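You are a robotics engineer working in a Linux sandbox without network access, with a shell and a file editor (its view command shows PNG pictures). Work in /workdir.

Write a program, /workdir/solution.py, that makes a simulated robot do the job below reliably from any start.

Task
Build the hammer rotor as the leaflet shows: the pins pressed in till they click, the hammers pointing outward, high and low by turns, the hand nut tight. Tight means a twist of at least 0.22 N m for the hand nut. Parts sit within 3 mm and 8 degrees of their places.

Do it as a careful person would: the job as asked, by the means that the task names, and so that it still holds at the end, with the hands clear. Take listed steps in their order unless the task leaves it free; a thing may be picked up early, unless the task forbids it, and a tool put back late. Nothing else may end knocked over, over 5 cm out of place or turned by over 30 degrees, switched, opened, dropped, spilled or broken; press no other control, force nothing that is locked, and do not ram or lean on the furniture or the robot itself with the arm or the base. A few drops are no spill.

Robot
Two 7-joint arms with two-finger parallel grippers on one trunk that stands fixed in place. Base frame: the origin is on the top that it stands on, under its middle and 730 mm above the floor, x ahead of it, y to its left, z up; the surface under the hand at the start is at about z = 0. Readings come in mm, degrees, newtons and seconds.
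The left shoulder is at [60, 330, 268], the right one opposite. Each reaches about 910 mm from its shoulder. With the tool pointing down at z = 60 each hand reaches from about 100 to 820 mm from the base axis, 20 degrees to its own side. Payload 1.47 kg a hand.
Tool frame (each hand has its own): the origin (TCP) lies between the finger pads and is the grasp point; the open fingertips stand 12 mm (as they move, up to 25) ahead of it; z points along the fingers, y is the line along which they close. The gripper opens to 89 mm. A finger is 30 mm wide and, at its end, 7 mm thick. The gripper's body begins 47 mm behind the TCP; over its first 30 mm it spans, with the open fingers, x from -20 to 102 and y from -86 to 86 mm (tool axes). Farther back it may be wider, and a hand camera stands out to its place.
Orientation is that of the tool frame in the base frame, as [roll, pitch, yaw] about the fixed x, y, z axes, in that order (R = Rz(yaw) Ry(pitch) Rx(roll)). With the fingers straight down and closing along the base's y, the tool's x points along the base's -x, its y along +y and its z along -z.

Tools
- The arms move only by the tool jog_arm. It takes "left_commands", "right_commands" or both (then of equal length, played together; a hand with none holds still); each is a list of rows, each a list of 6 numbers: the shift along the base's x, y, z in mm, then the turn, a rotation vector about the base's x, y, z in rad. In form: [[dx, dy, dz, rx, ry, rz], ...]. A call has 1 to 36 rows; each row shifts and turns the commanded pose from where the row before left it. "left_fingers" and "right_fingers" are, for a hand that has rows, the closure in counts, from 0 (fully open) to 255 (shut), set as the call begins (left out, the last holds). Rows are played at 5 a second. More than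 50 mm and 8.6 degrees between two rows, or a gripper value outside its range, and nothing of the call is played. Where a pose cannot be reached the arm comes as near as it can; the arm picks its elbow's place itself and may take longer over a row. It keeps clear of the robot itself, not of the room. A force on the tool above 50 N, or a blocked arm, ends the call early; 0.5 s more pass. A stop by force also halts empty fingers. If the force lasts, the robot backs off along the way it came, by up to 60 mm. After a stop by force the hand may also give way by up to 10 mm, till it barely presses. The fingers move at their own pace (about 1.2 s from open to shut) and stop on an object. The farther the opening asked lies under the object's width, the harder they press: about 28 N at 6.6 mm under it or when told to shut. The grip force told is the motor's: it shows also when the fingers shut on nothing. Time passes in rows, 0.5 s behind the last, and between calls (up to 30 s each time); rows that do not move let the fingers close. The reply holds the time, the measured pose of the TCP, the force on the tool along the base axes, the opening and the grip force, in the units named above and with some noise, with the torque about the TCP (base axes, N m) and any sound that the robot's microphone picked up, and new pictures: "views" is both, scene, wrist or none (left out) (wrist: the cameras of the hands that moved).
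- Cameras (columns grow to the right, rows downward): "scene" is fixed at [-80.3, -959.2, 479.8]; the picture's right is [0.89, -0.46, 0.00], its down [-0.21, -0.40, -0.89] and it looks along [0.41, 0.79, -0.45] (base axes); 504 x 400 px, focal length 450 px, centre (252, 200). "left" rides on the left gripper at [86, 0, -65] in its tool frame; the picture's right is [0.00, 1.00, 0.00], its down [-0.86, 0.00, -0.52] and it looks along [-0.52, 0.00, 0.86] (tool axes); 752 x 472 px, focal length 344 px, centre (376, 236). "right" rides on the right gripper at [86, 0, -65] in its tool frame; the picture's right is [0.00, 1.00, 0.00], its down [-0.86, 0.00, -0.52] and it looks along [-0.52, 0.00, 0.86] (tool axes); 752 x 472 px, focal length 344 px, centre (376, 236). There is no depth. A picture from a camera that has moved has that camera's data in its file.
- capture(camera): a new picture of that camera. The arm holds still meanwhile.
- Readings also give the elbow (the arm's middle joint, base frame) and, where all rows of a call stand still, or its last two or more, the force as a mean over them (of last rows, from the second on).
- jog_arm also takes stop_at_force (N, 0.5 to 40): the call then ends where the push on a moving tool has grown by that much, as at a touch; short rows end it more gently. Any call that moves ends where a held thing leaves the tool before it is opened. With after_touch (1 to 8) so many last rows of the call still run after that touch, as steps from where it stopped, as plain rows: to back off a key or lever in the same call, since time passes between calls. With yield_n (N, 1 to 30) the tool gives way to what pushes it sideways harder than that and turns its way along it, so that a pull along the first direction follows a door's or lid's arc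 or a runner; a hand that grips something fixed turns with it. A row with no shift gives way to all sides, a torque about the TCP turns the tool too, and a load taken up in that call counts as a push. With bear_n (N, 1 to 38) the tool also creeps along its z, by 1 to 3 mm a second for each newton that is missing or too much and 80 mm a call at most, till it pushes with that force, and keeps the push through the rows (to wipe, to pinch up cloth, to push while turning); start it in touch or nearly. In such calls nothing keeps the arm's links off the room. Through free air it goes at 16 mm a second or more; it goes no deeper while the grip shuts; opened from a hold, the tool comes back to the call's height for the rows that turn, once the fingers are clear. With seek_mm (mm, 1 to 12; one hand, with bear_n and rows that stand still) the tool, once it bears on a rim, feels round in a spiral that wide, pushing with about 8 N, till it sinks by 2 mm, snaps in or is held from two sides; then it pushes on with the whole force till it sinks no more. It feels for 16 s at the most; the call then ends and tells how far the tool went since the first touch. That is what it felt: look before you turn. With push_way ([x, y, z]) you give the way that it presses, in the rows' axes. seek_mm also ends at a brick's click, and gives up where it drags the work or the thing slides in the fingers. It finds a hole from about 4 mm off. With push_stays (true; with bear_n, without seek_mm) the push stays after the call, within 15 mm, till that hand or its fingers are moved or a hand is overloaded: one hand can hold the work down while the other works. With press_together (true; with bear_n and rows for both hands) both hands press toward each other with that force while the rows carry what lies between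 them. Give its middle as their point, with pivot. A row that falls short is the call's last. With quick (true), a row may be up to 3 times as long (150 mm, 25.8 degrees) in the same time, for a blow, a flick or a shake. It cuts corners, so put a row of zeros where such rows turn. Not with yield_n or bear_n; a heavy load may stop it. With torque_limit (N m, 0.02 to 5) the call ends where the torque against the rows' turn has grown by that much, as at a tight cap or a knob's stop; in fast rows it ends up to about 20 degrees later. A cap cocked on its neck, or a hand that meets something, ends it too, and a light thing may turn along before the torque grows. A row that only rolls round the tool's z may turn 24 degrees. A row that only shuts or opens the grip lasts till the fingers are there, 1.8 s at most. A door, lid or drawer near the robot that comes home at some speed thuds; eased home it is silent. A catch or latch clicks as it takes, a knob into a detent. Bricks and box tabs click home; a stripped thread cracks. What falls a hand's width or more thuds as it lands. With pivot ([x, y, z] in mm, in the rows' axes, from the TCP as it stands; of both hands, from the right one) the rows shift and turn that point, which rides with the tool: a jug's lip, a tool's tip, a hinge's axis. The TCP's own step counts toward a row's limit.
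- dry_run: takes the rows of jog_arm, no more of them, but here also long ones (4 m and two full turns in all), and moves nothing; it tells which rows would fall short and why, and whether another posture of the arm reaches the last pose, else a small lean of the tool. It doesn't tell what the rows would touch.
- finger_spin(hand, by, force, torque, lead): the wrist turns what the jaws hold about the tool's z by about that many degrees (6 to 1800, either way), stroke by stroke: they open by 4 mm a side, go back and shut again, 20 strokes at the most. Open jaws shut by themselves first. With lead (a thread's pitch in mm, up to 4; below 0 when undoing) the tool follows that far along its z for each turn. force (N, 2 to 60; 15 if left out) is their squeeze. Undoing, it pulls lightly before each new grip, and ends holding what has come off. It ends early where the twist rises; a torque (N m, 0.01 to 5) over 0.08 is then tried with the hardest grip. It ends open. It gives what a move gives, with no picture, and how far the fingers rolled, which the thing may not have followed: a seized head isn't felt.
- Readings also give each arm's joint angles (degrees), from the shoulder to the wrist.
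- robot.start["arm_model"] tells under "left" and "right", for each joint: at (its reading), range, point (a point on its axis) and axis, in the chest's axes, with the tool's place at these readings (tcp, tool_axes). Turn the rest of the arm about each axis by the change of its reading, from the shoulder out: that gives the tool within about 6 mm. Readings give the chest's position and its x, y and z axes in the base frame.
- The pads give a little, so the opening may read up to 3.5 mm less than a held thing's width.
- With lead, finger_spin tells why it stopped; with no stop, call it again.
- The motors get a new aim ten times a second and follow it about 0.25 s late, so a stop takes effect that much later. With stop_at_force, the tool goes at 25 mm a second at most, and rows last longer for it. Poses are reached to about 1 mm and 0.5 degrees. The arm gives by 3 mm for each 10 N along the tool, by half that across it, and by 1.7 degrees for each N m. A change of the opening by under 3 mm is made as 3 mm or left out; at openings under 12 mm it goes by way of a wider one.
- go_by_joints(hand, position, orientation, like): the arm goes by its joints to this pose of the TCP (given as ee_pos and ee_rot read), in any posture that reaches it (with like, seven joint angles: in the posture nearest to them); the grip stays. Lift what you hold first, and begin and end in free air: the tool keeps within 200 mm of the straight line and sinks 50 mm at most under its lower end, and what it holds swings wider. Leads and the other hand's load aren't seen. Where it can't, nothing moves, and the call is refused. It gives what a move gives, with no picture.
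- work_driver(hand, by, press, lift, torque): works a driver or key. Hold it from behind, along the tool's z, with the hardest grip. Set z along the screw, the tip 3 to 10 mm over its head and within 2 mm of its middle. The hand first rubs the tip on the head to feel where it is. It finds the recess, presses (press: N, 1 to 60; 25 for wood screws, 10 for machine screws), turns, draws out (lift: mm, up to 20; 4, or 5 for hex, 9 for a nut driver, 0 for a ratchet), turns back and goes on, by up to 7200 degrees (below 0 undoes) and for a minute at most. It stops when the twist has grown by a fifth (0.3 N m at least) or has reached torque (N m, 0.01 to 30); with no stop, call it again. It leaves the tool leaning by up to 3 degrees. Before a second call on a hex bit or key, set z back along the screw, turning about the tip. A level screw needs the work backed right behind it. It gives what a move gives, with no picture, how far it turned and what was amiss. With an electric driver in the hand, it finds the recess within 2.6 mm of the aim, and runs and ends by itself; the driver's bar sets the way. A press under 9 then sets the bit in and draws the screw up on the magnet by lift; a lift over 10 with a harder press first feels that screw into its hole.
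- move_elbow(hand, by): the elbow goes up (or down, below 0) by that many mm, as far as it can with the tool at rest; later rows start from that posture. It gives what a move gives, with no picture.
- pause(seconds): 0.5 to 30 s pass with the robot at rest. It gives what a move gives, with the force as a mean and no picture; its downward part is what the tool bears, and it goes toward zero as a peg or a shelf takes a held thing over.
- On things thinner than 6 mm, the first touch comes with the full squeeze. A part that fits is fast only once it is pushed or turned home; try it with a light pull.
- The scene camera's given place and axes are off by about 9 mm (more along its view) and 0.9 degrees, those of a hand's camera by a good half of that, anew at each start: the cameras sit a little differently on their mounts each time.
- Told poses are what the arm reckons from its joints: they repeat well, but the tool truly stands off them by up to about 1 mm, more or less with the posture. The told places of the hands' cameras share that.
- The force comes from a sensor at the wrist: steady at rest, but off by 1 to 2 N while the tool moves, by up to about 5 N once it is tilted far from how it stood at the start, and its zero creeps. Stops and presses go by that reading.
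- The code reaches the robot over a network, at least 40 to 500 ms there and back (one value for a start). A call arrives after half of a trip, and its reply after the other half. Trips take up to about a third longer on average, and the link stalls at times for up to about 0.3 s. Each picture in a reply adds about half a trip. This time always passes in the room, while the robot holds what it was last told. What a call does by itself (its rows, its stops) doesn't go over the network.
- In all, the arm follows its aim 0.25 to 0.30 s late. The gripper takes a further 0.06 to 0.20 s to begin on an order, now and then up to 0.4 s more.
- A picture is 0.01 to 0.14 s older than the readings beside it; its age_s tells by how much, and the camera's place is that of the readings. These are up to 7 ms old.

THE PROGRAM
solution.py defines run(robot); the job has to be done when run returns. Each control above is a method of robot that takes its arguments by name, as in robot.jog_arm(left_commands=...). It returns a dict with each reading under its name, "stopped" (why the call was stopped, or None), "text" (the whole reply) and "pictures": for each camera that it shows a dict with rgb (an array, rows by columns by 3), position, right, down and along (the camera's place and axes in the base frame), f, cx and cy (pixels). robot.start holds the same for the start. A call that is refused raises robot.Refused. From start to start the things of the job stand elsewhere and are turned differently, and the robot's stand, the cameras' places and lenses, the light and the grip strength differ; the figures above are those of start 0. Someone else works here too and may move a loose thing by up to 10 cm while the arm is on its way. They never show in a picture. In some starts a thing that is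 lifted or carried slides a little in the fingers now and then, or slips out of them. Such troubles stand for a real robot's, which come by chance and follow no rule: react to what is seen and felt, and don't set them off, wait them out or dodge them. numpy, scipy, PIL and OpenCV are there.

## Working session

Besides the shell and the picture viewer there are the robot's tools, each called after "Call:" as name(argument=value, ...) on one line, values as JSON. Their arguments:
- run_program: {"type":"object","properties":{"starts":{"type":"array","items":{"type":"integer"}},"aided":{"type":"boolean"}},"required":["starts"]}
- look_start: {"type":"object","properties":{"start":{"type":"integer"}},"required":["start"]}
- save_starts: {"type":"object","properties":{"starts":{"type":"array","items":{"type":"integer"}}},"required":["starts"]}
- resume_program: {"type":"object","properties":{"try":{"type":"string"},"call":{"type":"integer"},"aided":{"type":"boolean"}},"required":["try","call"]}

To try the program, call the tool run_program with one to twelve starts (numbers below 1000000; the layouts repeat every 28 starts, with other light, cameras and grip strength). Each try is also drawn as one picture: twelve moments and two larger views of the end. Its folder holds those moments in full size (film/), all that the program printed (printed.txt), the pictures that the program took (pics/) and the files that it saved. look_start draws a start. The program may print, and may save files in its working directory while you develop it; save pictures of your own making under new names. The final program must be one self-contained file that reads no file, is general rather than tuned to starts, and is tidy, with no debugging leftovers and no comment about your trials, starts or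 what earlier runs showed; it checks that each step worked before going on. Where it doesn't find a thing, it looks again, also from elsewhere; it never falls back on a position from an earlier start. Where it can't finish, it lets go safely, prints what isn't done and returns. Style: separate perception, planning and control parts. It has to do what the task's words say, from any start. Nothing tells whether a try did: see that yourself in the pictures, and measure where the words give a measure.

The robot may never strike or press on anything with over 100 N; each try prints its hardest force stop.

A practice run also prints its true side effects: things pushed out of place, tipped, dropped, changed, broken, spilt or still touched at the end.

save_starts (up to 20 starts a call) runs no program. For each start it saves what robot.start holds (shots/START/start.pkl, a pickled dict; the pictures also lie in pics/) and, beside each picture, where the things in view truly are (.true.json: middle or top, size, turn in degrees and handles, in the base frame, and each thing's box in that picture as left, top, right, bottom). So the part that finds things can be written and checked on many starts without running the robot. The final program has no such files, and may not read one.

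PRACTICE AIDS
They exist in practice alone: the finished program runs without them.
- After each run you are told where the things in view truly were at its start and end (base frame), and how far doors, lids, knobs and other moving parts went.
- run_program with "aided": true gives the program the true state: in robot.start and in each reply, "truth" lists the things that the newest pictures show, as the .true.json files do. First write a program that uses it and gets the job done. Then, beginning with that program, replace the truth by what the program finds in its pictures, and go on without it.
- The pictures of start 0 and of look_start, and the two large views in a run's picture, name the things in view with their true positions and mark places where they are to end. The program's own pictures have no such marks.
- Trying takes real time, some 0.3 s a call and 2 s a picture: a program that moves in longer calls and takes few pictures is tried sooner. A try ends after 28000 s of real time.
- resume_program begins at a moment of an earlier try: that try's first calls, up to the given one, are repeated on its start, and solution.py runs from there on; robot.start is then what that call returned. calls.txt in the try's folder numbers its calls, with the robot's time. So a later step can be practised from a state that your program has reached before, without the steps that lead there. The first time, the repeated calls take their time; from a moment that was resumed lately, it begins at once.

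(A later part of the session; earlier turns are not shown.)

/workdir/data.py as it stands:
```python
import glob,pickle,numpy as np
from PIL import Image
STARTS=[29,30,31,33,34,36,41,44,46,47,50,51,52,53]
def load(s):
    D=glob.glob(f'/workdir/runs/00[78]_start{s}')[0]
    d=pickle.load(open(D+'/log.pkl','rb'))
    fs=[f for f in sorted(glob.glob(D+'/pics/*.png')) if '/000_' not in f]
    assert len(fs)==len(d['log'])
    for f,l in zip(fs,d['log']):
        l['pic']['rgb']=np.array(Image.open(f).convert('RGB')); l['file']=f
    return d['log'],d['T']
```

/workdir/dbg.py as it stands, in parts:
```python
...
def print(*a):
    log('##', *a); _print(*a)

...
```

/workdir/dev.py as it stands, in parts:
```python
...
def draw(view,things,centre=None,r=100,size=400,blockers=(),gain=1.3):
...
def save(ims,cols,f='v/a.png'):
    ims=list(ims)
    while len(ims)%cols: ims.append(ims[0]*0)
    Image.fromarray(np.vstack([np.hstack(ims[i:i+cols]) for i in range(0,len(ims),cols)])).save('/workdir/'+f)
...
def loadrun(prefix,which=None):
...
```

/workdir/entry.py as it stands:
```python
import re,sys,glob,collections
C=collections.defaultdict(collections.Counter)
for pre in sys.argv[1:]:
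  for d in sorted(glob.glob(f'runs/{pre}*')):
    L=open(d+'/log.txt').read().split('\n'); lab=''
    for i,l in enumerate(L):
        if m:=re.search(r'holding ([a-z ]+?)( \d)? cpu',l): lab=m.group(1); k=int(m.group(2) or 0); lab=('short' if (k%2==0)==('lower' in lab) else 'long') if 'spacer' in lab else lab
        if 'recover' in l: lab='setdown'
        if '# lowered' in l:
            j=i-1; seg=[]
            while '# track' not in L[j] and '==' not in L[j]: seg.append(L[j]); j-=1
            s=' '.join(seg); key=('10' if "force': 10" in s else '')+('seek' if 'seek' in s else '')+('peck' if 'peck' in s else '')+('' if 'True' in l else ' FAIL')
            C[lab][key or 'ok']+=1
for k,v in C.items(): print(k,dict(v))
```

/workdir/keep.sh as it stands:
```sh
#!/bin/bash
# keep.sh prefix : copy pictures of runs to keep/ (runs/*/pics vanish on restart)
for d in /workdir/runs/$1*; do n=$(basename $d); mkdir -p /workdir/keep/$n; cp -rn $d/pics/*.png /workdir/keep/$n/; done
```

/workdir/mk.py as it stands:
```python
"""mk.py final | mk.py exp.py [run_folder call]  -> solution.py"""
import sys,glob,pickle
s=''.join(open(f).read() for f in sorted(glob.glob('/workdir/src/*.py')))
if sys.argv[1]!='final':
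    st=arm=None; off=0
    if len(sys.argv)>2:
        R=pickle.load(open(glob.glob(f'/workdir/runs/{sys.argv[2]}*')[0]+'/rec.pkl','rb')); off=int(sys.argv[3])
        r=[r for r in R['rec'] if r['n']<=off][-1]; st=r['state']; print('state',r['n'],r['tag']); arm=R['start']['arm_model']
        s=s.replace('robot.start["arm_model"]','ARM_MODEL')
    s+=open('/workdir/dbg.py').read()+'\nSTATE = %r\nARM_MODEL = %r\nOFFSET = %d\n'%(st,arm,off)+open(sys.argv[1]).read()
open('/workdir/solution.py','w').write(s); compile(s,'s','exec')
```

```bash
cd /workdir; ./keep.sh 032; python3 mk.py final; python3 entry.py 032; ./lg 032_start304 | sed -n '/done rotor disc/,/done washer/p' | grep -E "^( +#|##|==)|STOP|f255.*w [1-9]" | grep -vE "# fixtures|find_rotor|seated ham|track rotor" | sed -E 's/# parts.*(washe[^;]*);.*/# parts \1/' | cut -c1-200 | head -60
```

```text
pin {'ok': 35, ' FAIL': 17, '10': 11, '10seek': 2}
setdown {'ok': 5}
short {'ok': 41, 'peck FAIL': 2, '10': 2, 'peck': 5}
long {'ok': 40, 'peck': 8}
hammer {'ok': 47, '10seek': 1}
rotor disc {'ok': 12}
washer {'ok': 11, '10 FAIL': 1, 'peck': 1}
hand nut {'ok': 12}
== mark 418 done rotor disc wall905
  # plan washer right [ 365. -530.   18.] T0 direct lean0 [ 0.   0.  22.6] cost0.0
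  # track washer [1.5 0.3 0. ] [-0.  -0.   1.1] q0.68 n76 
423 t807 {right 1 f255} [367.5 -530.7 41.6] [179.5 0.0 -27.3] F [-1.0 -1.3 3.3] T [0.03 0.09 -0.01] w 4.0 26.0 ez558  | 
## washer: the fingers closed to 4 mm instead of 34 mm
== mark 425 recover wall915
  # parts washe 449,121,10 q0.35
  # plan washer left [449. 121.  10.] T0 direct lean0 [ 0.   0.  23.9] cost3.9
  # track washer [-1.8 -0.4  0. ] [-0.  -0.  -1.7] q0.32 n57 
## washer: the washer is not where it was
== mark 501 recover wall1028
  # parts hand  513,-569,11 T26 q0.68;
  # parts washe 368,-524,10 q0.39
  # plan washer right [ 368. -524.   10.] T0 direct lean0 [ 0.   0.  23.9] cost3.9
  # track washer [-1.1  0.3  0. ] [-0.  0. -0.] q0.33 n54 
## washer: the washer is not where it was
== mark 629 recover wall1236
  # parts hand  513,-569,11 T26 q0.70;
  # parts hand  513,-569,11 T26 q0.71;
  # no plan washer
## washer: no washer is to be seen
== mark 753 recover wall1432
  # parts hand  513,-569,12 T26 q0.73;
  # parts hand  513,-569,11 T25 q0.78;
  # no plan washer
## washer: no washer is to be seen
== mark 874 recover wall1638
  # parts hand  513,-569,12 T26 q0.74;
  # parts hand  513,-569,11 T25 q0.78;
  # no plan washer
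## washer: no washer is to be seen
== mark 995 recover wall1835
  # parts hand  513,-569,12 T26 q0.73;
  # parts washe 368,-524,10 q0.39
  # plan washer right [ 368. -524.   10.] T0 direct lean0 [ 0.   0.  23.9] cost3.9
  # track washer [ 0.3 -0.1  0. ] [-0.   0.   0.1] q0.39 n57 
1121 t1939 {right 6 stop_at_force: 3} [368.2 -524.6 30.6] [180.0 0.0 33.9] F [0.7 -0.1 1.3] T [0.05 0.1 -0.01] w 50.0 0.5 ez555 STOP | stopped in row 6 (right hand): asked force
1122 t1940 {right 1 f255} [370.0 -525.6 32.9] [179.9 -0.1 33.8] F [1.5 -0.4 6.9] T [0.23 0.21 -0.1] w 22.1 28.0 ez555  | 
## washer: the fingers closed to 22 mm instead of 34 mm
== mark 1124 recover wall2061
  # parts washe 353,-533,14 T13 q0.68
  # plan washer right [ 353. -533.   14.] T13 direct lean13 [-4.  -0.  22.6] cost3.2
  # track washer [0.6 0.9 0. ] [-0.  -0.  -2.3] q0.68 n77 
1203 t2062 {right 6 stop_at_force: 3} [352.3 -532.4 33.3] [-179.9 -13.2 14.2] F [0.1 0.0 1.2] T [0.0 0.05 -0.02] w 50.4 0.3 ez543 STOP | stopped in row 5 (right hand): asked force
1204 t2064 {right 1 f255} [352.9 -533.1 35.1] [180.0 -13.0 14.2] F [-1.3 -0.7 8.2] T [0.13 0.15 -0.01] w 33.6 26.7 ez544  | 
== mark 1205 holding washer wall2181
  # load [0. 0. 0.] [0. 0. 0.] q0.62 n77 
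1211 t2076 {right 8 stop_at_force: 7} [356.5 -105.8 114.8] [179.9 0.1 69.1] F [0.6 0.2 1.1] T [0.03 0.06 -0.02] w 33.6 26.8 ez564 STOP | stopped in row 6 (right hand): asked force
  # lowered True [0.2 0.6 0.9] entry 15.6 lean [0. 0. 0.]
  # seated washer 0 [0.2 0.4 0.4] [0.4 0.4 0. ] q0.64 n70
== mark 1214 done washer wall2209
```

```bash
cd /workdir; ./lg 032_start304 | sed -n '/^420 /,/^425 /p' | cut -c1-200; for s in 300 301 302 303 304 305 306 307 308 309 310 311; do ./lg 032_start$s | grep -A5 "plan washer" | grep -E "plan washer|f255" | head -2 | cut -c1-130 | tr '\n' ' '; echo; done; cat pic.py; python3 - <<'E'
from dev import *
V=loadrun('032_start304',range(419,436))
print(list(V))
save([draw(v,[],np.array([366,-529,15]),60,370) for v in list(V.values())[:4]],4)
E
```

```text
420 t801 {right 13 f112} [366.1 -530.9 111.2] [-179.9 0.3 -28.8] F [0.2 0.0 0.7] T [0.01 0.03 -0.02] w 49.6 0.1 ez565  | 
  # plan washer right [ 365. -530.   18.] T0 direct lean0 [ 0.   0.  22.6] cost0.0
421 t802 {right 1 views: wrist} [366.0 -530.4 111.3] [180.0 0.3 -28.7] F [0.1 0.0 0.8] T [0.02 0.02 -0.02] w 49.6 0.0 ez566  | 
  # track washer [1.5 0.3 0. ] [-0.  -0.   1.1] q0.68 n76 
422 t806 {right 18 stop_at_force: 6} [367.8 -530.7 40.6] [179.6 0.0 -27.2] F [0.2 0.2 1.1] T [-0.02 0.03 -0.01] w 49.6 0.0 ez557  | 
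423 t807 {right 1 f255} [367.5 -530.7 41.6] [179.5 0.0 -27.3] F [-1.0 -1.3 3.3] T [0.03 0.09 -0.01] w 4.0 26.0 ez558  | 
424 t809 {right 1 f113} [367.5 -530.2 40.7] [179.7 0.0 -27.2] F [0.6 0.0 0.7] T [0.01 0.08 -0.02] w 49.1 0.0 ez558  | 
425 t810 {right 3} [365.3 -529.2 110.8] [179.6 -0.2 -28.3] F [0.2 0.2 0.7] T [-0.02 0.03 -0.02] w 49.1 0.2 ez566  | 
  # plan washer right [ 357. -446.   16.] T0 direct lean0 [ 0.   0.  22.6] cost0.0 1608 t3205 {right 1 f255} [356.5 -446.1 38.8] [179.7 0.1 -22.1] F [-1.7 0.2 0.5] T [-0.08 -0.24 0.0] w 34.1 27.8 ez564  |  
  # plan washer left [ 400. -231.   17.] T0 direct lean0 [ 0.   0.  22.6] cost0.0 406 t800 {left 1 f255} [400.2 -231.3 39.3] [180.0 0.1 -65.7] F [0.1 0.8 -0.1] T [-0.13 0.02 -0.02] w 33.3 24.7 ez413  |  
  # plan washer right [ 349. -442.   17.] T0 direct lean0 [ 0.   0.  22.6] cost0.0 491 t1095 {right 1 f255} [350.3 -441.3 38.7] [179.9 -0.1 -28.1] F [0.3 0.4 -0.1] T [-0.06 0.02 -0.01] w 34.0 28.2 ez565  |  
  # plan washer right [ 381. -535.   17.] T0 direct lean0 [ 0.   0.  22.6] cost0.0 548 t1106 {right 1 f255} [381.7 -534.3 39.2] [179.9 -0.2 -29.8] F [-0.1 -0.1 0.5] T [0.06 0.0 0.05] w 32.6 28.1 ez555  | stops so  
  # plan washer right [ 365. -530.   18.] T0 direct lean0 [ 0.   0.  22.6] cost0.0 423 t807 {right 1 f255} [367.5 -530.7 41.6] [179.5 0.0 -27.3] F [-1.0 -1.3 3.3] T [0.03 0.09 -0.01] w 4.0 26.0 ez558  |  
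  # plan washer left [842.   1.  18.] T0 RESTAGE lean35 [-4.91  0.   21.16] cost8.2 617 t1130 {left 1 f255} [836.3 3.9 37.7] [-180.0 -35.3 -29.2] F [-0.4 -0.2 2.8] T [-0.05 -0.1 0.03] w 34.0 28.1 ez280  |  
  # plan washer right [ 390. -529.   17.] T0 direct lean0 [ 0.   0.  22.6] cost0.0 394 t766 {right 1 f255} [389.9 -528.6 39.0] [179.9 0.0 -27.8] F [0.2 0.2 0.8] T [-0.03 0.04 0.0] w 34.0 24.6 ez553  |  
  # plan washer right [ 395. -476.   17.] T0 direct lean0 [ 0.   0.  22.6] cost0.0 509 t918 {right 1 f255} [395.2 -475.1 39.1] [180.0 0.0 -27.8] F [0.4 0.9 -0.1] T [-0.11 0.05 0.01] w 33.9 27.9 ez527  |  
  # plan washer right [ 394. -548.   17.] T0 direct lean0 [ 0.   0.  22.6] cost0.0 373 t702 {right 1 f255} [394.3 -546.8 39.8] [179.8 -0.1 -28.1] F [-0.4 -0.4 0.3] T [0.07 -0.08 -0.02] w 33.5 25.4 ez480  |  
  # plan washer right [ 356. -421.   16.] T0 direct lean0 [ 0.   0.  22.6] cost0.0 541 t1106 {right 1 f255} [356.0 -420.9 37.9] [-179.9 0.0 -13.5] F [0.0 -0.6 0.1] T [0.1 -0.01 0.0] w 32.6 28.1 ez525  |  
  # plan washer right [ 394. -479.   17.] T0 direct lean0 [ 0.   0.  22.6] cost0.0 410 t805 {right 1 f255} [393.5 -480.8 39.0] [179.9 0.1 -21.3] F [-0.1 0.0 0.2] T [-0.03 -0.01 0.0] w 33.5 28.3 ez558  |  
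  # plan washer right [ 345. -418.   17.] T0 direct lean0 [ 0.   0.  22.6] cost0.0 598 t1406 {right 1 f255} [345.5 -417.3 39.7] [-180.0 0.4 -14.5] F [-0.1 -0.6 0.8] T [0.07 -0.01 0.02] w 32.6 27.8 ez521  |  
"""pic.py run x0,y0,x1,y1 size calls... -> v/a.png"""
import sys,glob,re,numpy as np
from PIL import Image
D=sorted(glob.glob(f'/workdir/runs/{sys.argv[1]}'))[-1]
calls=[int(l.split()[0]) for l in open(D+'/log.txt') if "'views'" in l and l[0].isdigit()]
fs=sorted([f for f in glob.glob(D+'/pics/*.png') if '/000_' not in f],key=lambda f:int(f.split('/')[-1].split('_')[0]))
fs=fs[-len(calls):] if len(fs)>len(calls)+1 else fs
box=tuple(map(int,sys.argv[2].split(','))); s=int(sys.argv[3]); h=s*(box[3]-box[1])//(box[2]-box[0])
a=[np.array(Image.open(fs[calls.index(int(n))]).convert('RGB').crop(box).resize((s,h),Image.BICUBIC)) for n in sys.argv[4:]]
c=max(1,min(len(a),1504//s))
while len(a)%c: a.append(a[0]*0)
Image.fromarray(np.vstack([np.hstack(a[i:i+c]) for i in range(0,len(a),c)])).save('/workdir/v/a.png')
[421, 429, 432, 435]
```

View /workdir/v/a.png

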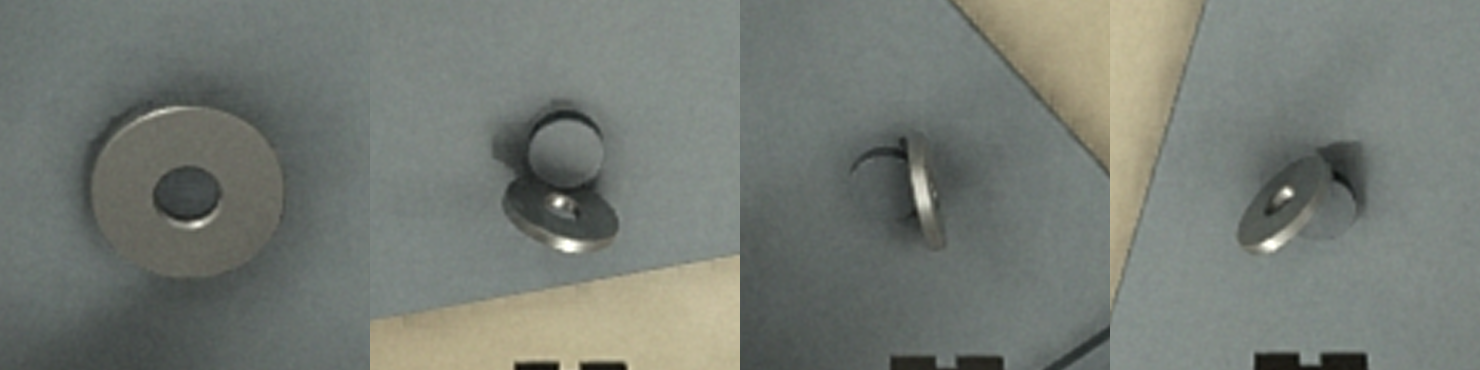

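```bash
cd /workdir; ls; ls keep runs | head -80; wc -l src/* solution.py
```

```text
base.py
data.py
dbg.py
dev.py
drops.py
e1.py
e2.py
e20.py
e22.py
e3.py
e4.py
e5.py
ed.py
elb.py
entry.py
full.py
full2.py
full3.py
keep
keep.sh
kin.py
lg
lint.py
look.py
lows.py
mk.py
mont.py
p1.py
p2.py
p3.py
p4.py
p5.py
p6.py
p7.py
p8.py
pic.py
pics
pinlift.py
pins.py
runs
shots
solution.py
src
src_bak1
src_bak2
src_bak3
src_bak4
src_bak5
src_bak6
src_bak7
start0
t1.py
t10.py
t11.py
t12.py
t13.py
t14.py
t15.py
t16.py
t17.py
t18.py
t19.py
t2.py
t20.py
t21.py
t22.py
t23.py
t24.py
t25.py
t3.py
t30.py
t31.py
t32.py
t33.py
t34.py
t35.py
t36.py
t37.py
t38.py
t39.py
t4.py
t40.py
t41.py
t42.py
t43.py
t44.py
t45.py
t46.py
t5.py
t6.py
t7.py
t8.py
t9.py
tab.py
v
keep:
027_start282
028_start292
028_start293
028_start294
028_start295
028_start296
028_start297
028_start298
028_start299
029_start288
032_start300
032_start301
032_start302
032_start303
032_start304
032_start305
032_start306
032_start307
032_start308
032_start309
032_start310
032_start311

runs:
004_start0
005_start0
006_start0
007_start29
007_start53
008_start30
008_start31
008_start33
008_start34
008_start36
008_start41
008_start44
008_start46
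008_start47
008_start50
008_start51
008_start52
009_start0
010_start0
011_start0
012_start0
013_start0
014_start0
015_start0
016_start0
017_start0
018_start0
019_start1
019_start2
019_start5
020_start0
020_start1
020_start25
020_start58
020_start59
020_start6
020_start60
020_start66
020_start67
020_start71
020_start80
020_start82
021_start114
021_start115
021_start116
021_start117
021_start118
021_start119
021_start120
021_start121
021_start122
021_start123
021_start131
021_start137
022_start122
    17 src/00_head.py
   299 src/10_geometry.py
    85 src/15_shapes.py
   253 src/20_perception.py
   547 src/25_find.py
   641 src/30_planning.py
   312 src/40_control.py
   411 src/50_job.py
  2565 solution.py
  5130 total
```

```bash
cd /workdir; ./lg 032_start300 | grep -E "^( +#|##|==)" | cut -c1-200 | head -120
```

```text
  # find_hub [349.61 -89.79   0.  ]
  # calibrate 5 [ 9.4 -3.8  0. ] [0.  0.  0.1] [ 2.79 -8.62  0.23] [0.76 0.58 0.79 0.71 0.77]
  # calibrate 5 [ 1.9 -0.2  0. ] [0.  0.  0.1] [ 0.18  4.57 -1.32] [0.74 0.67 0.83 0.79 0.68]
  # track rotor [-2.3  0.   0. ] [ 0.   0.  -0.2] q0.55 n984 
  # find_rotor [-2.3  0.   0. ] [ 0.   0.  -0.2] q0.55 n984
  # parts hamme 243,-414,19 q0.72; hamme 239,-358,19 q0.72; hamme 234,-302,19 q0.70; hamme 248,-469,19 q0.70; hand  418,-445,16 q0.85; long  380,162,23 q0.88; long  381,258,23 q0.88; long  506,246,23 
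  # fixtures [(board [365.0 199.0 0.0] 0) (sockets [365.0 199.0 0.0] 0) (board [331.0 -378.0 0.0] 5) (rails [331.0 -378.0 0.0] 5) (pedestal [331.0 -378.0 0.0] 5) (leaflet [580.0 -106.0 0.0] 4)]
== mark 89 done first look wall227
  # plan pin 1 left [449. 171.  43.] T0 direct lean0 [ 0.    0.   32.04] cost0.0
  # track pin [0.5 0.4 0. ] [-0. -0. -0.] q0.92 n80 
== mark 98 holding pin 1 wall266
  # load [0. 0. 0.] [0. 0. 0.] q0.50 n0 
  # track rotor [0.4 0.5 0. ] [0.  0.  0.2] q0.72 n287 
  # lowered True [-0.1 -0.1 -1.5] entry 8.0 lean [0. 0. 0.]
  # track rotor [-0.3  0.1  0. ] [0.  0.  0.1] q0.73 n250 
  # seated pin 0 [ 0.4 -0.3  0.3] [ 0.1 -0.9  0. ] q0.64 n82
== mark 108 done pin 1 wall300
  # plan pin 2 left [449. 227.  43.] T0 direct lean0 [ 0.    0.   32.04] cost0.0
  # track pin [0.6 0.5 0. ] [ 0. -0. -0.] q0.90 n80 
== mark 114 holding pin 2 wall312
## pin 2: the left arm did not arrive: stopped in row 25 (left hand): the held thing left the tool; the commanded pose is now the measured one
== mark 116 recover wall319
  # track rotor [ 0.2 -0.3  0. ] [ 0.   0.  -0.3] q0.71 n1085 
  # seated pin 90 [ 2.5  0.9 -1.4] [ 0.4 -0.2  0. ] q0.43 n246
  # track rotor [-0.2 -0.2  0. ] [ 0.   0.  -0.2] q0.69 n1175 
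  # find_rotor [-0.2 -0.2  0. ] [ 0.   0.  -0.2] q0.69 n1175
  # track rotor [0.2 0.2 0. ] [0.  0.  0.2] q0.69 n1166 
  # find_rotor [0.2 0.2 0. ] [0.  0.  0.2] q0.71 n1085
  # parts hamme 244,-413,19 q0.69; hamme 249,-469,19 q0.67; hamme 231,-301,19 q0.62; hamme 239,-357,19 q0.55; hand  418,-444,16 q0.72; long  381,258,23 q0.88; long  380,162,23 q0.86; long  506,246,23 
  # fixtures [(board [364.0 199.0 0.0] 0) (sockets [364.0 199.0 0.0] 0) (board [331.0 -377.0 0.0] 5) (rails [331.0 -377.0 0.0] 5) (pedestal [331.0 -377.0 0.0] 5) (leaflet [581.0 -106.0 0.0] 4)]
  # plan pin 2 left [449. 115.  43.] T0 direct lean0 [ 0.    0.   32.04] cost0.0
  # track pin [0.2 0.2 0. ] [-0. -0.  0.] q0.89 n80 
== mark 194 holding pin 2 wall447
  # load [0. 0. 0.] [0. 0. 0.] q0.50 n0 
  # track rotor [-0.3 -0.   0. ] [ 0.   0.  -0.4] q0.78 n360 
  # lowered False [ 0.5 -0.7 35.7] entry 8.0 lean [0. 0. 0.]
  # load [0. 0. 0.] [0. 0. 0.] q0.50 n0 
  # track rotor [-0.   0.1  0. ] [0.  0.  0.1] q0.79 n361 
  # lowered False [-0.2 -1.  35.4] entry 8.0 lean [0. 0. 0.]
  # load [0. 0. 0.] [0. 0. 0.] q0.50 n0 
  # track rotor [-0.2 -0.   0. ] [ 0.   0.  -0.1] q0.78 n360 
  # lowered False [ 0.8 -0.8 35.6] entry 8.0 lean [0. 0. 0.]
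## pin 2: it does not go onto its seat
== mark 209 recover wall486
  # lowered True [ 0.7 -0.4 -0.2] entry 15.8 lean 0
== mark 216 set down wall497
  # track rotor [0.5 0.  0. ] [0.  0.  0.3] q0.70 n1097 
  # seated pin 90 [ 2.7  2.  -1.1] [ 1.2 -0.1  0. ] q0.39 n246
  # track rotor [-0.2 -0.1  0. ] [ 0.   0.  -0.2] q0.69 n1174 
  # find_rotor [-0.2 -0.1  0. ] [ 0.   0.  -0.2] q0.69 n1174
  # track rotor [0.2 0.1 0. ] [0.  0.  0.1] q0.70 n1097 
  # find_rotor [0.2 0.1 0. ] [0.  0.  0.1] q0.71 n1097
  # parts hamme 244,-414,19 q0.70; hamme 249,-469,19 q0.67; hamme 231,-301,19 q0.61; hamme 239,-357,19 q0.45; hand  418,-445,16 q0.72; long  381,258,23 q0.87; long  380,162,23 q0.87; long  506,246,23 
  # fixtures [(board [364.0 199.0 0.0] 0) (sockets [364.0 199.0 0.0] 0) (board [331.0 -377.0 0.0] 5) (rails [331.0 -377.0 0.0] 5) (pedestal [331.0 -377.0 0.0] 5) (leaflet [581.0 -106.0 0.0] 4)]
  # plan pin 2 left [448. 115.  43.] T0 direct lean0 [ 0.    0.   32.04] cost0.0
  # track pin [0.3 0.4 0. ] [ 0. -0.  0.] q0.90 n80 
== mark 294 holding pin 2 wall630
  # load [0. 0. 0.] [0. 0. 0.] q0.50 n0 
  # track rotor [-0.4 -0.   0. ] [ 0.   0.  -0.2] q0.75 n350 
  # lowered False [ 0.9 -0.5 36.1] entry 8.0 lean [0. 0. 0.]
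  # load [0. 0. 0.] [0. 0. 0.] q0.50 n0 
  # track rotor [-0. -0.  0.] [0.  0.  0.1] q0.75 n347 
  # lowered False [ 0.7 -1.1 36.1] entry 8.0 lean [0. 0. 0.]
  # load [0. 0. 0.] [0. 0. 0.] q0.50 n0 
  # track rotor [0.4 0.  0. ] [0. 0. 0.] q0.77 n346 
  # lowered False [-0.1 -0.7 35.8] entry 8.0 lean [0. 0. 0.]
## pin 2: it does not go onto its seat
== mark 309 recover wall673
  # lowered True [ 0.3 -0.2 -0.2] entry 15.8 lean 0
== mark 316 set down wall688
  # track rotor [0.1 0.  0. ] [0.  0.  0.2] q0.71 n1093 
  # seated pin 90 [ 3.   1.9 -0.8] [-0.2 -0.4 -0. ] q0.41 n246
  # track rotor [-0.3 -0.   0. ] [ 0.   0.  -0.2] q0.70 n1173 
  # find_rotor [-0.3 -0.   0. ] [ 0.   0.  -0.2] q0.70 n1173
  # track rotor [0.3 0.  0. ] [0.  0.  0.2] q0.71 n1093 
  # find_rotor [0.3 0.  0. ] [0.  0.  0.2] q0.71 n1093
  # parts hamme 244,-413,19 q0.71; hamme 249,-469,19 q0.67; hamme 231,-301,19 q0.61; hamme 239,-357,19 q0.54; hand  418,-444,16 q0.73; long  381,258,23 q0.87; long  380,162,23 q0.87; long  506,246,23 
  # fixtures [(board [364.0 199.0 0.0] 0) (sockets [364.0 199.0 0.0] 0) (board [331.0 -377.0 0.0] 5) (rails [331.0 -377.0 0.0] 5) (pedestal [331.0 -377.0 0.0] 5) (leaflet [581.0 -106.0 0.0] 4)]
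  # plan pin 2 left [448. 115.  43.] T0 direct lean0 [ 0.    0.   32.04] cost0.0
  # track pin [0.2 0.1 0. ] [-0. -0.  0.] q0.91 n80 
== mark 394 holding pin 2 wall832
  # load [0. 0. 0.] [0. 0. 0.] q0.50 n0 
  # track rotor [-0.2  0.2  0. ] [ 0.   0.  -0.2] q0.78 n345 
  # lowered False [ 0.1 -1.  35.6] entry 8.0 lean [0. 0. 0.]
  # load [0. 0. 0.] [0. 0. 0.] q0.50 n0 
  # track rotor [-0.1 -0.2  0. ] [0.  0.  0.1] q0.77 n348 
  # lowered False [ 0.3 -0.  35.7] entry 8.0 lean [0. 0. 0.]
  # load [0. 0. 0.] [0. 0. 0.] q0.50 n0 
  # track rotor [-0.1 -0.1  0. ] [ 0.   0.  -0.2] q0.76 n348 
  # lowered False [ 0.6 -0.7 35.7] entry 8.0 lean [0. 0. 0.]
## pin 2: it does not go onto its seat
== mark 409 recover wall875
  # lowered True [ 0.8 -0.3  0.3] entry 15.8 lean 0
== mark 416 set down wall886
  # track rotor [0.3 0.1 0. ] [0.  0.  0.2] q0.68 n1096 
  # seated pin 90 [ 3.   2.4 -0.4] [ 0.9 -0.5  0. ] q0.39 n246
  # track rotor [-0.2 -0.   0. ] [ 0.   0.  -0.1] q0.69 n1179 
  # find_rotor [-0.2 -0.   0. ] [ 0.   0.  -0.1] q0.69 n1179
  # track rotor [0.2 0.  0. ] [0.  0.  0.1] q0.68 n1096 
  # find_rotor [0.2 0.  0. ] [0.  0.  0.1] q0.68 n1096
  # parts hamme 244,-413,19 q0.70; hamme 249,-469,19 q0.69; hamme 231,-301,19 q0.62; hamme 239,-357,19 q0.55; hand  418,-444,16 q0.73; long  506,246,23 q0.87; long  380,162,23 q0.87; long  381,258,23 
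  # fixtures [(board [364.0 199.0 0.0] 0) (sockets [364.0 199.0 0.0] 0) (board [331.0 -377.0 0.0] 5) (rails [331.0 -377.0 0.0] 5) (pedestal [331.0 -377.0 0.0] 5) (leaflet [581.0 -106.0 0.0] 4)]
  # plan pin 2 left [448. 114.  43.] T0 direct lean0 [ 0.    0.   32.04] cost0.0
  # track pin [-0.1  0.1  0. ] [0. 0. 0.] q0.87 n80 
== mark 494 holding pin 2 wall1030
  # load [0. 0. 0.] [0. 0. 0.] q0.50 n0 
  # track rotor [-0.3 -0.1  0. ] [ 0.   0.  -0.1] q0.76 n346 
  # lowered False [ 0.6 -0.2 36. ] entry 8.0 lean [0. 0. 0.]
  # load [0. 0. 0.] [0. 0. 0.] q0.50 n0 
  # track rotor [0.  0.2 0. ] [0. 0. 0.] q0.75 n348 
  # lowered False [ 0.1 -0.6 35.9] entry 8.0 lean [0. 0. 0.]
  # load [0. 0. 0.] [0. 0. 0.] q0.50 n0 
  # track rotor [-0.1  0.2  0. ] [ 0.   0.  -0.1] q0.78 n344 
  # lowered False [ 0.5 -1.  36.1] entry 8.0 lean [0. 0. 0.]
## pin 2: it does not go onto its seat
== mark 509 recover wall1071
  # lowered True [ 0.7 -0.3  0.2] entry 15.8 lean 0
== mark 516 set down wall1085
  # track rotor [ 0.5 -0.2  0. ] [0.  0.  0.2] q0.70 n1098 
  # seated pin 90 [ 2.9  2.6 -0.2] [ 0.9 -0.4  0. ] q0.40 n246
```

```bash
cd /workdir; ./lg 032_start300 | grep -E "^( +#|##|==)" | grep -v -E "track rotor|find_rotor|fixtures" | cut -c1-160 | sed -n 85,125p; cat pic.py; cat dev.py | head -80
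```

```text
  # load [0. 0. 0.] [0. 0. 0.] q0.50 n0 
  # lowered False [ 0.2 -0.4 35.8] entry 8.0 lean [0. 0. 0.]
  # load [0. 0. 0.] [0. 0. 0.] q0.50 n0 
  # lowered False [ 1.2 -0.8 35.8] entry 8.0 lean [0. 0. 0.]
## pin 2: it does not go onto its seat
== mark 609 recover wall1271
  # lowered True [ 0.5 -0.2 -0. ] entry 15.8 lean 0
== mark 616 set down wall1287
  # seated pin 90 [1.8 0.3 3.4] [ 0.6 -0.4  0. ] q0.32 n258
  # parts hamme 249,-469,19 q0.71; hamme 244,-413,19 q0.70; hamme 231,-301,19 q0.62; hamme 239,-357,19 q0.54; hand  418,-444,16 q0.73; long  381,258,23 q0.88; l
  # plan pin 2 left [448. 115.  43.] T0 direct lean0 [ 0.    0.   32.04] cost0.0
  # track pin [0.2 0.2 0. ] [-0. -0.  0.] q0.90 n80 
== mark 694 holding pin 2 wall1425
  # load [0. 0. 0.] [0. 0. 0.] q0.50 n0 
  # lowered False [ 1.  -0.5 77.4] entry 8.0 lean [0. 0. 0.]
  # load [0. 0. 0.] [0. 0. 0.] q0.50 n0 
  # lowered False [ 0.8 -0.9 77.2] entry 8.0 lean [0. 0. 0.]
  # load [0. 0. 0.] [0. 0. 0.] q0.50 n0 
  # lowered True [ 0.5 -0.  -0.2] entry 8.0 lean [0. 0. 0.]
  # seated pin 90 [-1.   0.9  0.3] [ 1.  -1.6  0.1] q0.65 n82
== mark 714 done pin 2 wall1476
  # plan pin 3 left [449. 283.  43.] T0 direct lean0 [ 0.    0.   32.04] cost0.0
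  # track pin [-0.3  0.1  0. ] [-0.  0.  0.] q0.93 n80 
== mark 720 holding pin 3 wall1489
## pin 3: the left arm did not arrive: stopped in row 10 (left hand): the held thing left the tool; the commanded pose is now the measured one
== mark 722 recover wall1493
  # parts hamme 249,-469,19 q0.72; hamme 244,-413,19 q0.70; hamme 239,-357,19 q0.53; hamme 234,-301,19 q0.53; hand  418,-444,16 q0.72; long  380,162,23 q0.84; l
  # plan pin 3 right [406. 103.  43.] T0 direct lean0 [ 0.    0.   32.04] cost0.0
  # track pin [1.9 0.2 0. ] [-0.  0. -0.] q0.87 n103 
== mark 798 holding pin 3 wall1626
  # load [0. 0. 0.] [0. 0. 0.] q0.50 n0 
  # lowered True [-0.6  0.8 -0.9] entry 8.0 lean [0. 0. 0.]
  # seated pin 180 [0.2 0.4 0.4] [ 0.  -0.5  0. ] q0.76 n82
== mark 808 done pin 3 wall1658
  # plan pin 4 right [172.  44.   5.] T90 RESTAGE lean35 [12.06 -0.   23.17] cost18.6
  # track pin [0.6 0.8 0. ] [-0.   0.  -0.7] q0.23 n103 
## pin 4: the pin is not where it was
== mark 812 recover wall1666
  # parts hamme 248,-469,19 q0.67; hamme 244,-413,19 q0.63; hamme 239,-357,19 q0.57; hamme 234,-301,19 q0.53; hand  417,-444,16 q0.79; long  506,245,23 q0.86; l
  # plan pin 4 left [176.  47.   5.] T90 RESTAGE lean35 [-4.32  0.   34.64] cost17.2
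  # track pin [-5.5 -3.9  0. ] [ 0.  -0.  -0.6] q0.80 n99 
"""pic.py run x0,y0,x1,y1 size calls... -> v/a.png"""
import sys,glob,re,numpy as np
from PIL import Image
D=sorted(glob.glob(f'/workdir/runs/{sys.argv[1]}'))[-1]
calls=[int(l.split()[0]) for l in open(D+'/log.txt') if "'views'" in l and l[0].isdigit()]
fs=sorted([f for f in glob.glob(D+'/pics/*.png') if '/000_' not in f],key=lambda f:int(f.split('/')[-1].split('_')[0]))
fs=fs[-len(calls):] if len(fs)>len(calls)+1 else fs
box=tuple(map(int,sys.argv[2].split(','))); s=int(sys.argv[3]); h=s*(box[3]-box[1])//(box[2]-box[0])
a=[np.array(Image.open(fs[calls.index(int(n))]).convert('RGB').crop(box).resize((s,h),Image.BICUBIC)) for n in sys.argv[4:]]
c=max(1,min(len(a),1504//s))
while len(a)%c: a.append(a[0]*0)
Image.fromarray(np.vstack([np.hstack(a[i:i+c]) for i in range(0,len(a),c)])).save('/workdir/v/a.png')
import glob,sys,time
from data import *
for f in sorted(glob.glob('/workdir/src/*.py')): exec(compile(open(f).read(),f,'exec'),globals())
np.set_printoptions(precision=2,suppress=True,linewidth=200)
def mkview(l,mounts):
    h=l['h']; r=l['read']
    return View(l['pic'],mounts[h],Pose(np.array(r[h+'_ee_pos']),Rotation.from_euler('xyz',r[h+'_ee_rot'],degrees=True).as_matrix()),r[h+'_grip_width'])
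def draw(view,things,centre=None,r=100,size=400,blockers=(),gain=1.3):
    if centre is None: c=np.array([376,236]); w,h=376,236; k=size/752
    else: c=view.project(np.array(centre,float)).round(); w=h=r; k=size/(2*r)
    M=np.array([[k,0,-k*(c[0]-w)],[0,k,-k*(c[1]-h)]],float)
    im=cv2.warpAffine(np.clip(view.rgb*gain,0,255).astype('uint8'),M,(int(2*w*k),int(2*h*k)),flags=cv2.INTER_CUBIC)
    for t in things:
        _,px,_=view.outline(t.shape,t.pose,[b for b in blockers if b is not t])
        for p in px@M[:,:2].T+M[:,2]: cv2.circle(im,tuple(np.round(p).astype(int).tolist()),1 if k>1.5 else 0,(0,255,0),-1)
    return im
def save(ims,cols,f='v/a.png'):
    ims=list(ims)
    while len(ims)%cols: ims.append(ims[0]*0)
    Image.fromarray(np.vstack([np.hstack(ims[i:i+cols]) for i in range(0,len(ims),cols)])).save('/workdir/'+f)
def loadcal(s):
    import os
    L,T=load(s); M={h:Mount() for h in('left','right')}
    for l in L: l['v']=mkview(l,M)
    f=f'/workdir/v/cal{s}.pkl'
    if os.path.exists(f):
        for h,(p,R,k) in pickle.load(open(f,'rb')).items(): M[h].error=Pose(p,R); M[h].known=k
    else:
        for h in M:
            ls=[l for l in L if l['tag']=='calib' and l['h']==h]
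            t=[t for t in ls[-1]['truth'] if t['name']=='rotor hub'][0]
            ls=[l for l in ls if l['truth'][0]['centre']==t['centre']]
            g=upright(*t['centre'][:2],0,t['yaw'])
            ls+=[l for l in L if l['tag']=='survey' and l['h']==h and l['truth'][0]['centre']==t['centre'] and len(l['v'].outline(HUB,g)[0])>220 and hub_in_view(l['v'],g).quality>.6]
            t0=time.time(); p=calibrate([l['v'] for l in ls],upright(*t['centre'][:2],0,t['yaw']))
            if p is None: print(s,h,len(ls),M[h].error.p,np.degrees(rotvec_of(M[h].error.R)),None if p is None else (p.p[:2]-t['centre'][:2],round(wrap(p.yaw-t['yaw']),2),np.array([judge([l['v']],HUB,p).quality for l in ls])),round(time.time()-t0,1))
        pickle.dump({h:(M[h].error.p,M[h].error.R,M[h].known) for h in M},open(f,'wb'))
    return L,T
SH={'hammer pin':PIN,'long spacer':LONG,'short spacer':SHORT,'mill hammer':HAMMER,'rotor disc':DISC,'rotor washer':WASHER,'hand nut':NUT,'rotor hub':HUB}
def world(s):
    N={v.name:v for v in globals().values() if isinstance(v,Shape)}
    return [Thing(N[n],Pose(p,R)) for n,p,R in pickle.load(open(f'/workdir/v/world{s}.pkl','rb'))]
def loadrun(prefix,which=None):
    D=sorted(glob.glob(f'/workdir/runs/{prefix}*'))[-1]
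    R=pickle.load(open(D+'/rec.pkl','rb'))['rec']; V=[r for r in R if r['tag']=='view']
    fs=[f for f in sorted(glob.glob(D+'/pics/*.png') or glob.glob(D.replace('/runs/','/keep/')+'/*.png'),key=lambda f:int(f.split('/')[-1].split('_')[0])) if '/000_' not in f][-len(V):]
    N={v.name:v for v in globals().values() if isinstance(v,Shape)}
    P=lambda p,R: Pose(np.array(p),np.array(R)); t=lambda x: Thing(N[x[0]],P(*x[1:]))
    M={h:Mount() for h in('left','right')}
    for h in M: p,Rm,k,*_=R[-1]['state']['hands'][h]; M[h].error=P(p,Rm); M[h].known=k
    out={}
    for r,f in zip(V,fs):
        if which is not None and r['n'] not in which: continue
        r['pic']['rgb']=np.array(Image.open(f).convert('RGB')); v=View(r['pic'],M[r['side']],Pose(*r['tool']),r['opening']); d=r['state']
        v.side=r['side']; v.file=f; v.rgb=r['pic']['rgb']; v.truth=r.get('truth'); v.parts=[t(x) for x in d['parts']]; v.fixtures=[t(x) for x in d['fixtures']]
        v.rotor=Thing(Group('rotor',[t(x) for x in d['members']]),P(*d['rotor'][1:])) if d['rotor'] else None
        l=d['hands'][v.side][4]; v.load=l and Thing(N[l[0]],v.tool@P(*l[1:])); v.things=[x for x in v.parts+v.fixtures[3:]+[v.rotor,v.load] if x]
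        out[r['n']]=v
    return out
class FakeRobot:
    Refused=RuntimeError
    def __init__(s,start): s.start=start
def loadjob(prefix,call):
    """Job with the state that a run had at that call."""
    D=sorted(glob.glob(f'/workdir/runs/{prefix}*'))[-1]
    R=pickle.load(open(D+'/rec.pkl','rb')); r=[r for r in R['rec'] if r['n']<=call][-1]
    src=open('/workdir/dbg.py').read(); g=globals()
    g['_SHAPES']={v.name:v for v in list(g.values()) if isinstance(v,Shape)}
    exec(src[src.index('class _Bare'):src.index('_REC = []')],g)
    job=Job(FakeRobot(R['start'])); restore(job,r['state'])
    for h in job.hands: h.aim=h.pose=rest_pose(h.kinematics)
    return job
```

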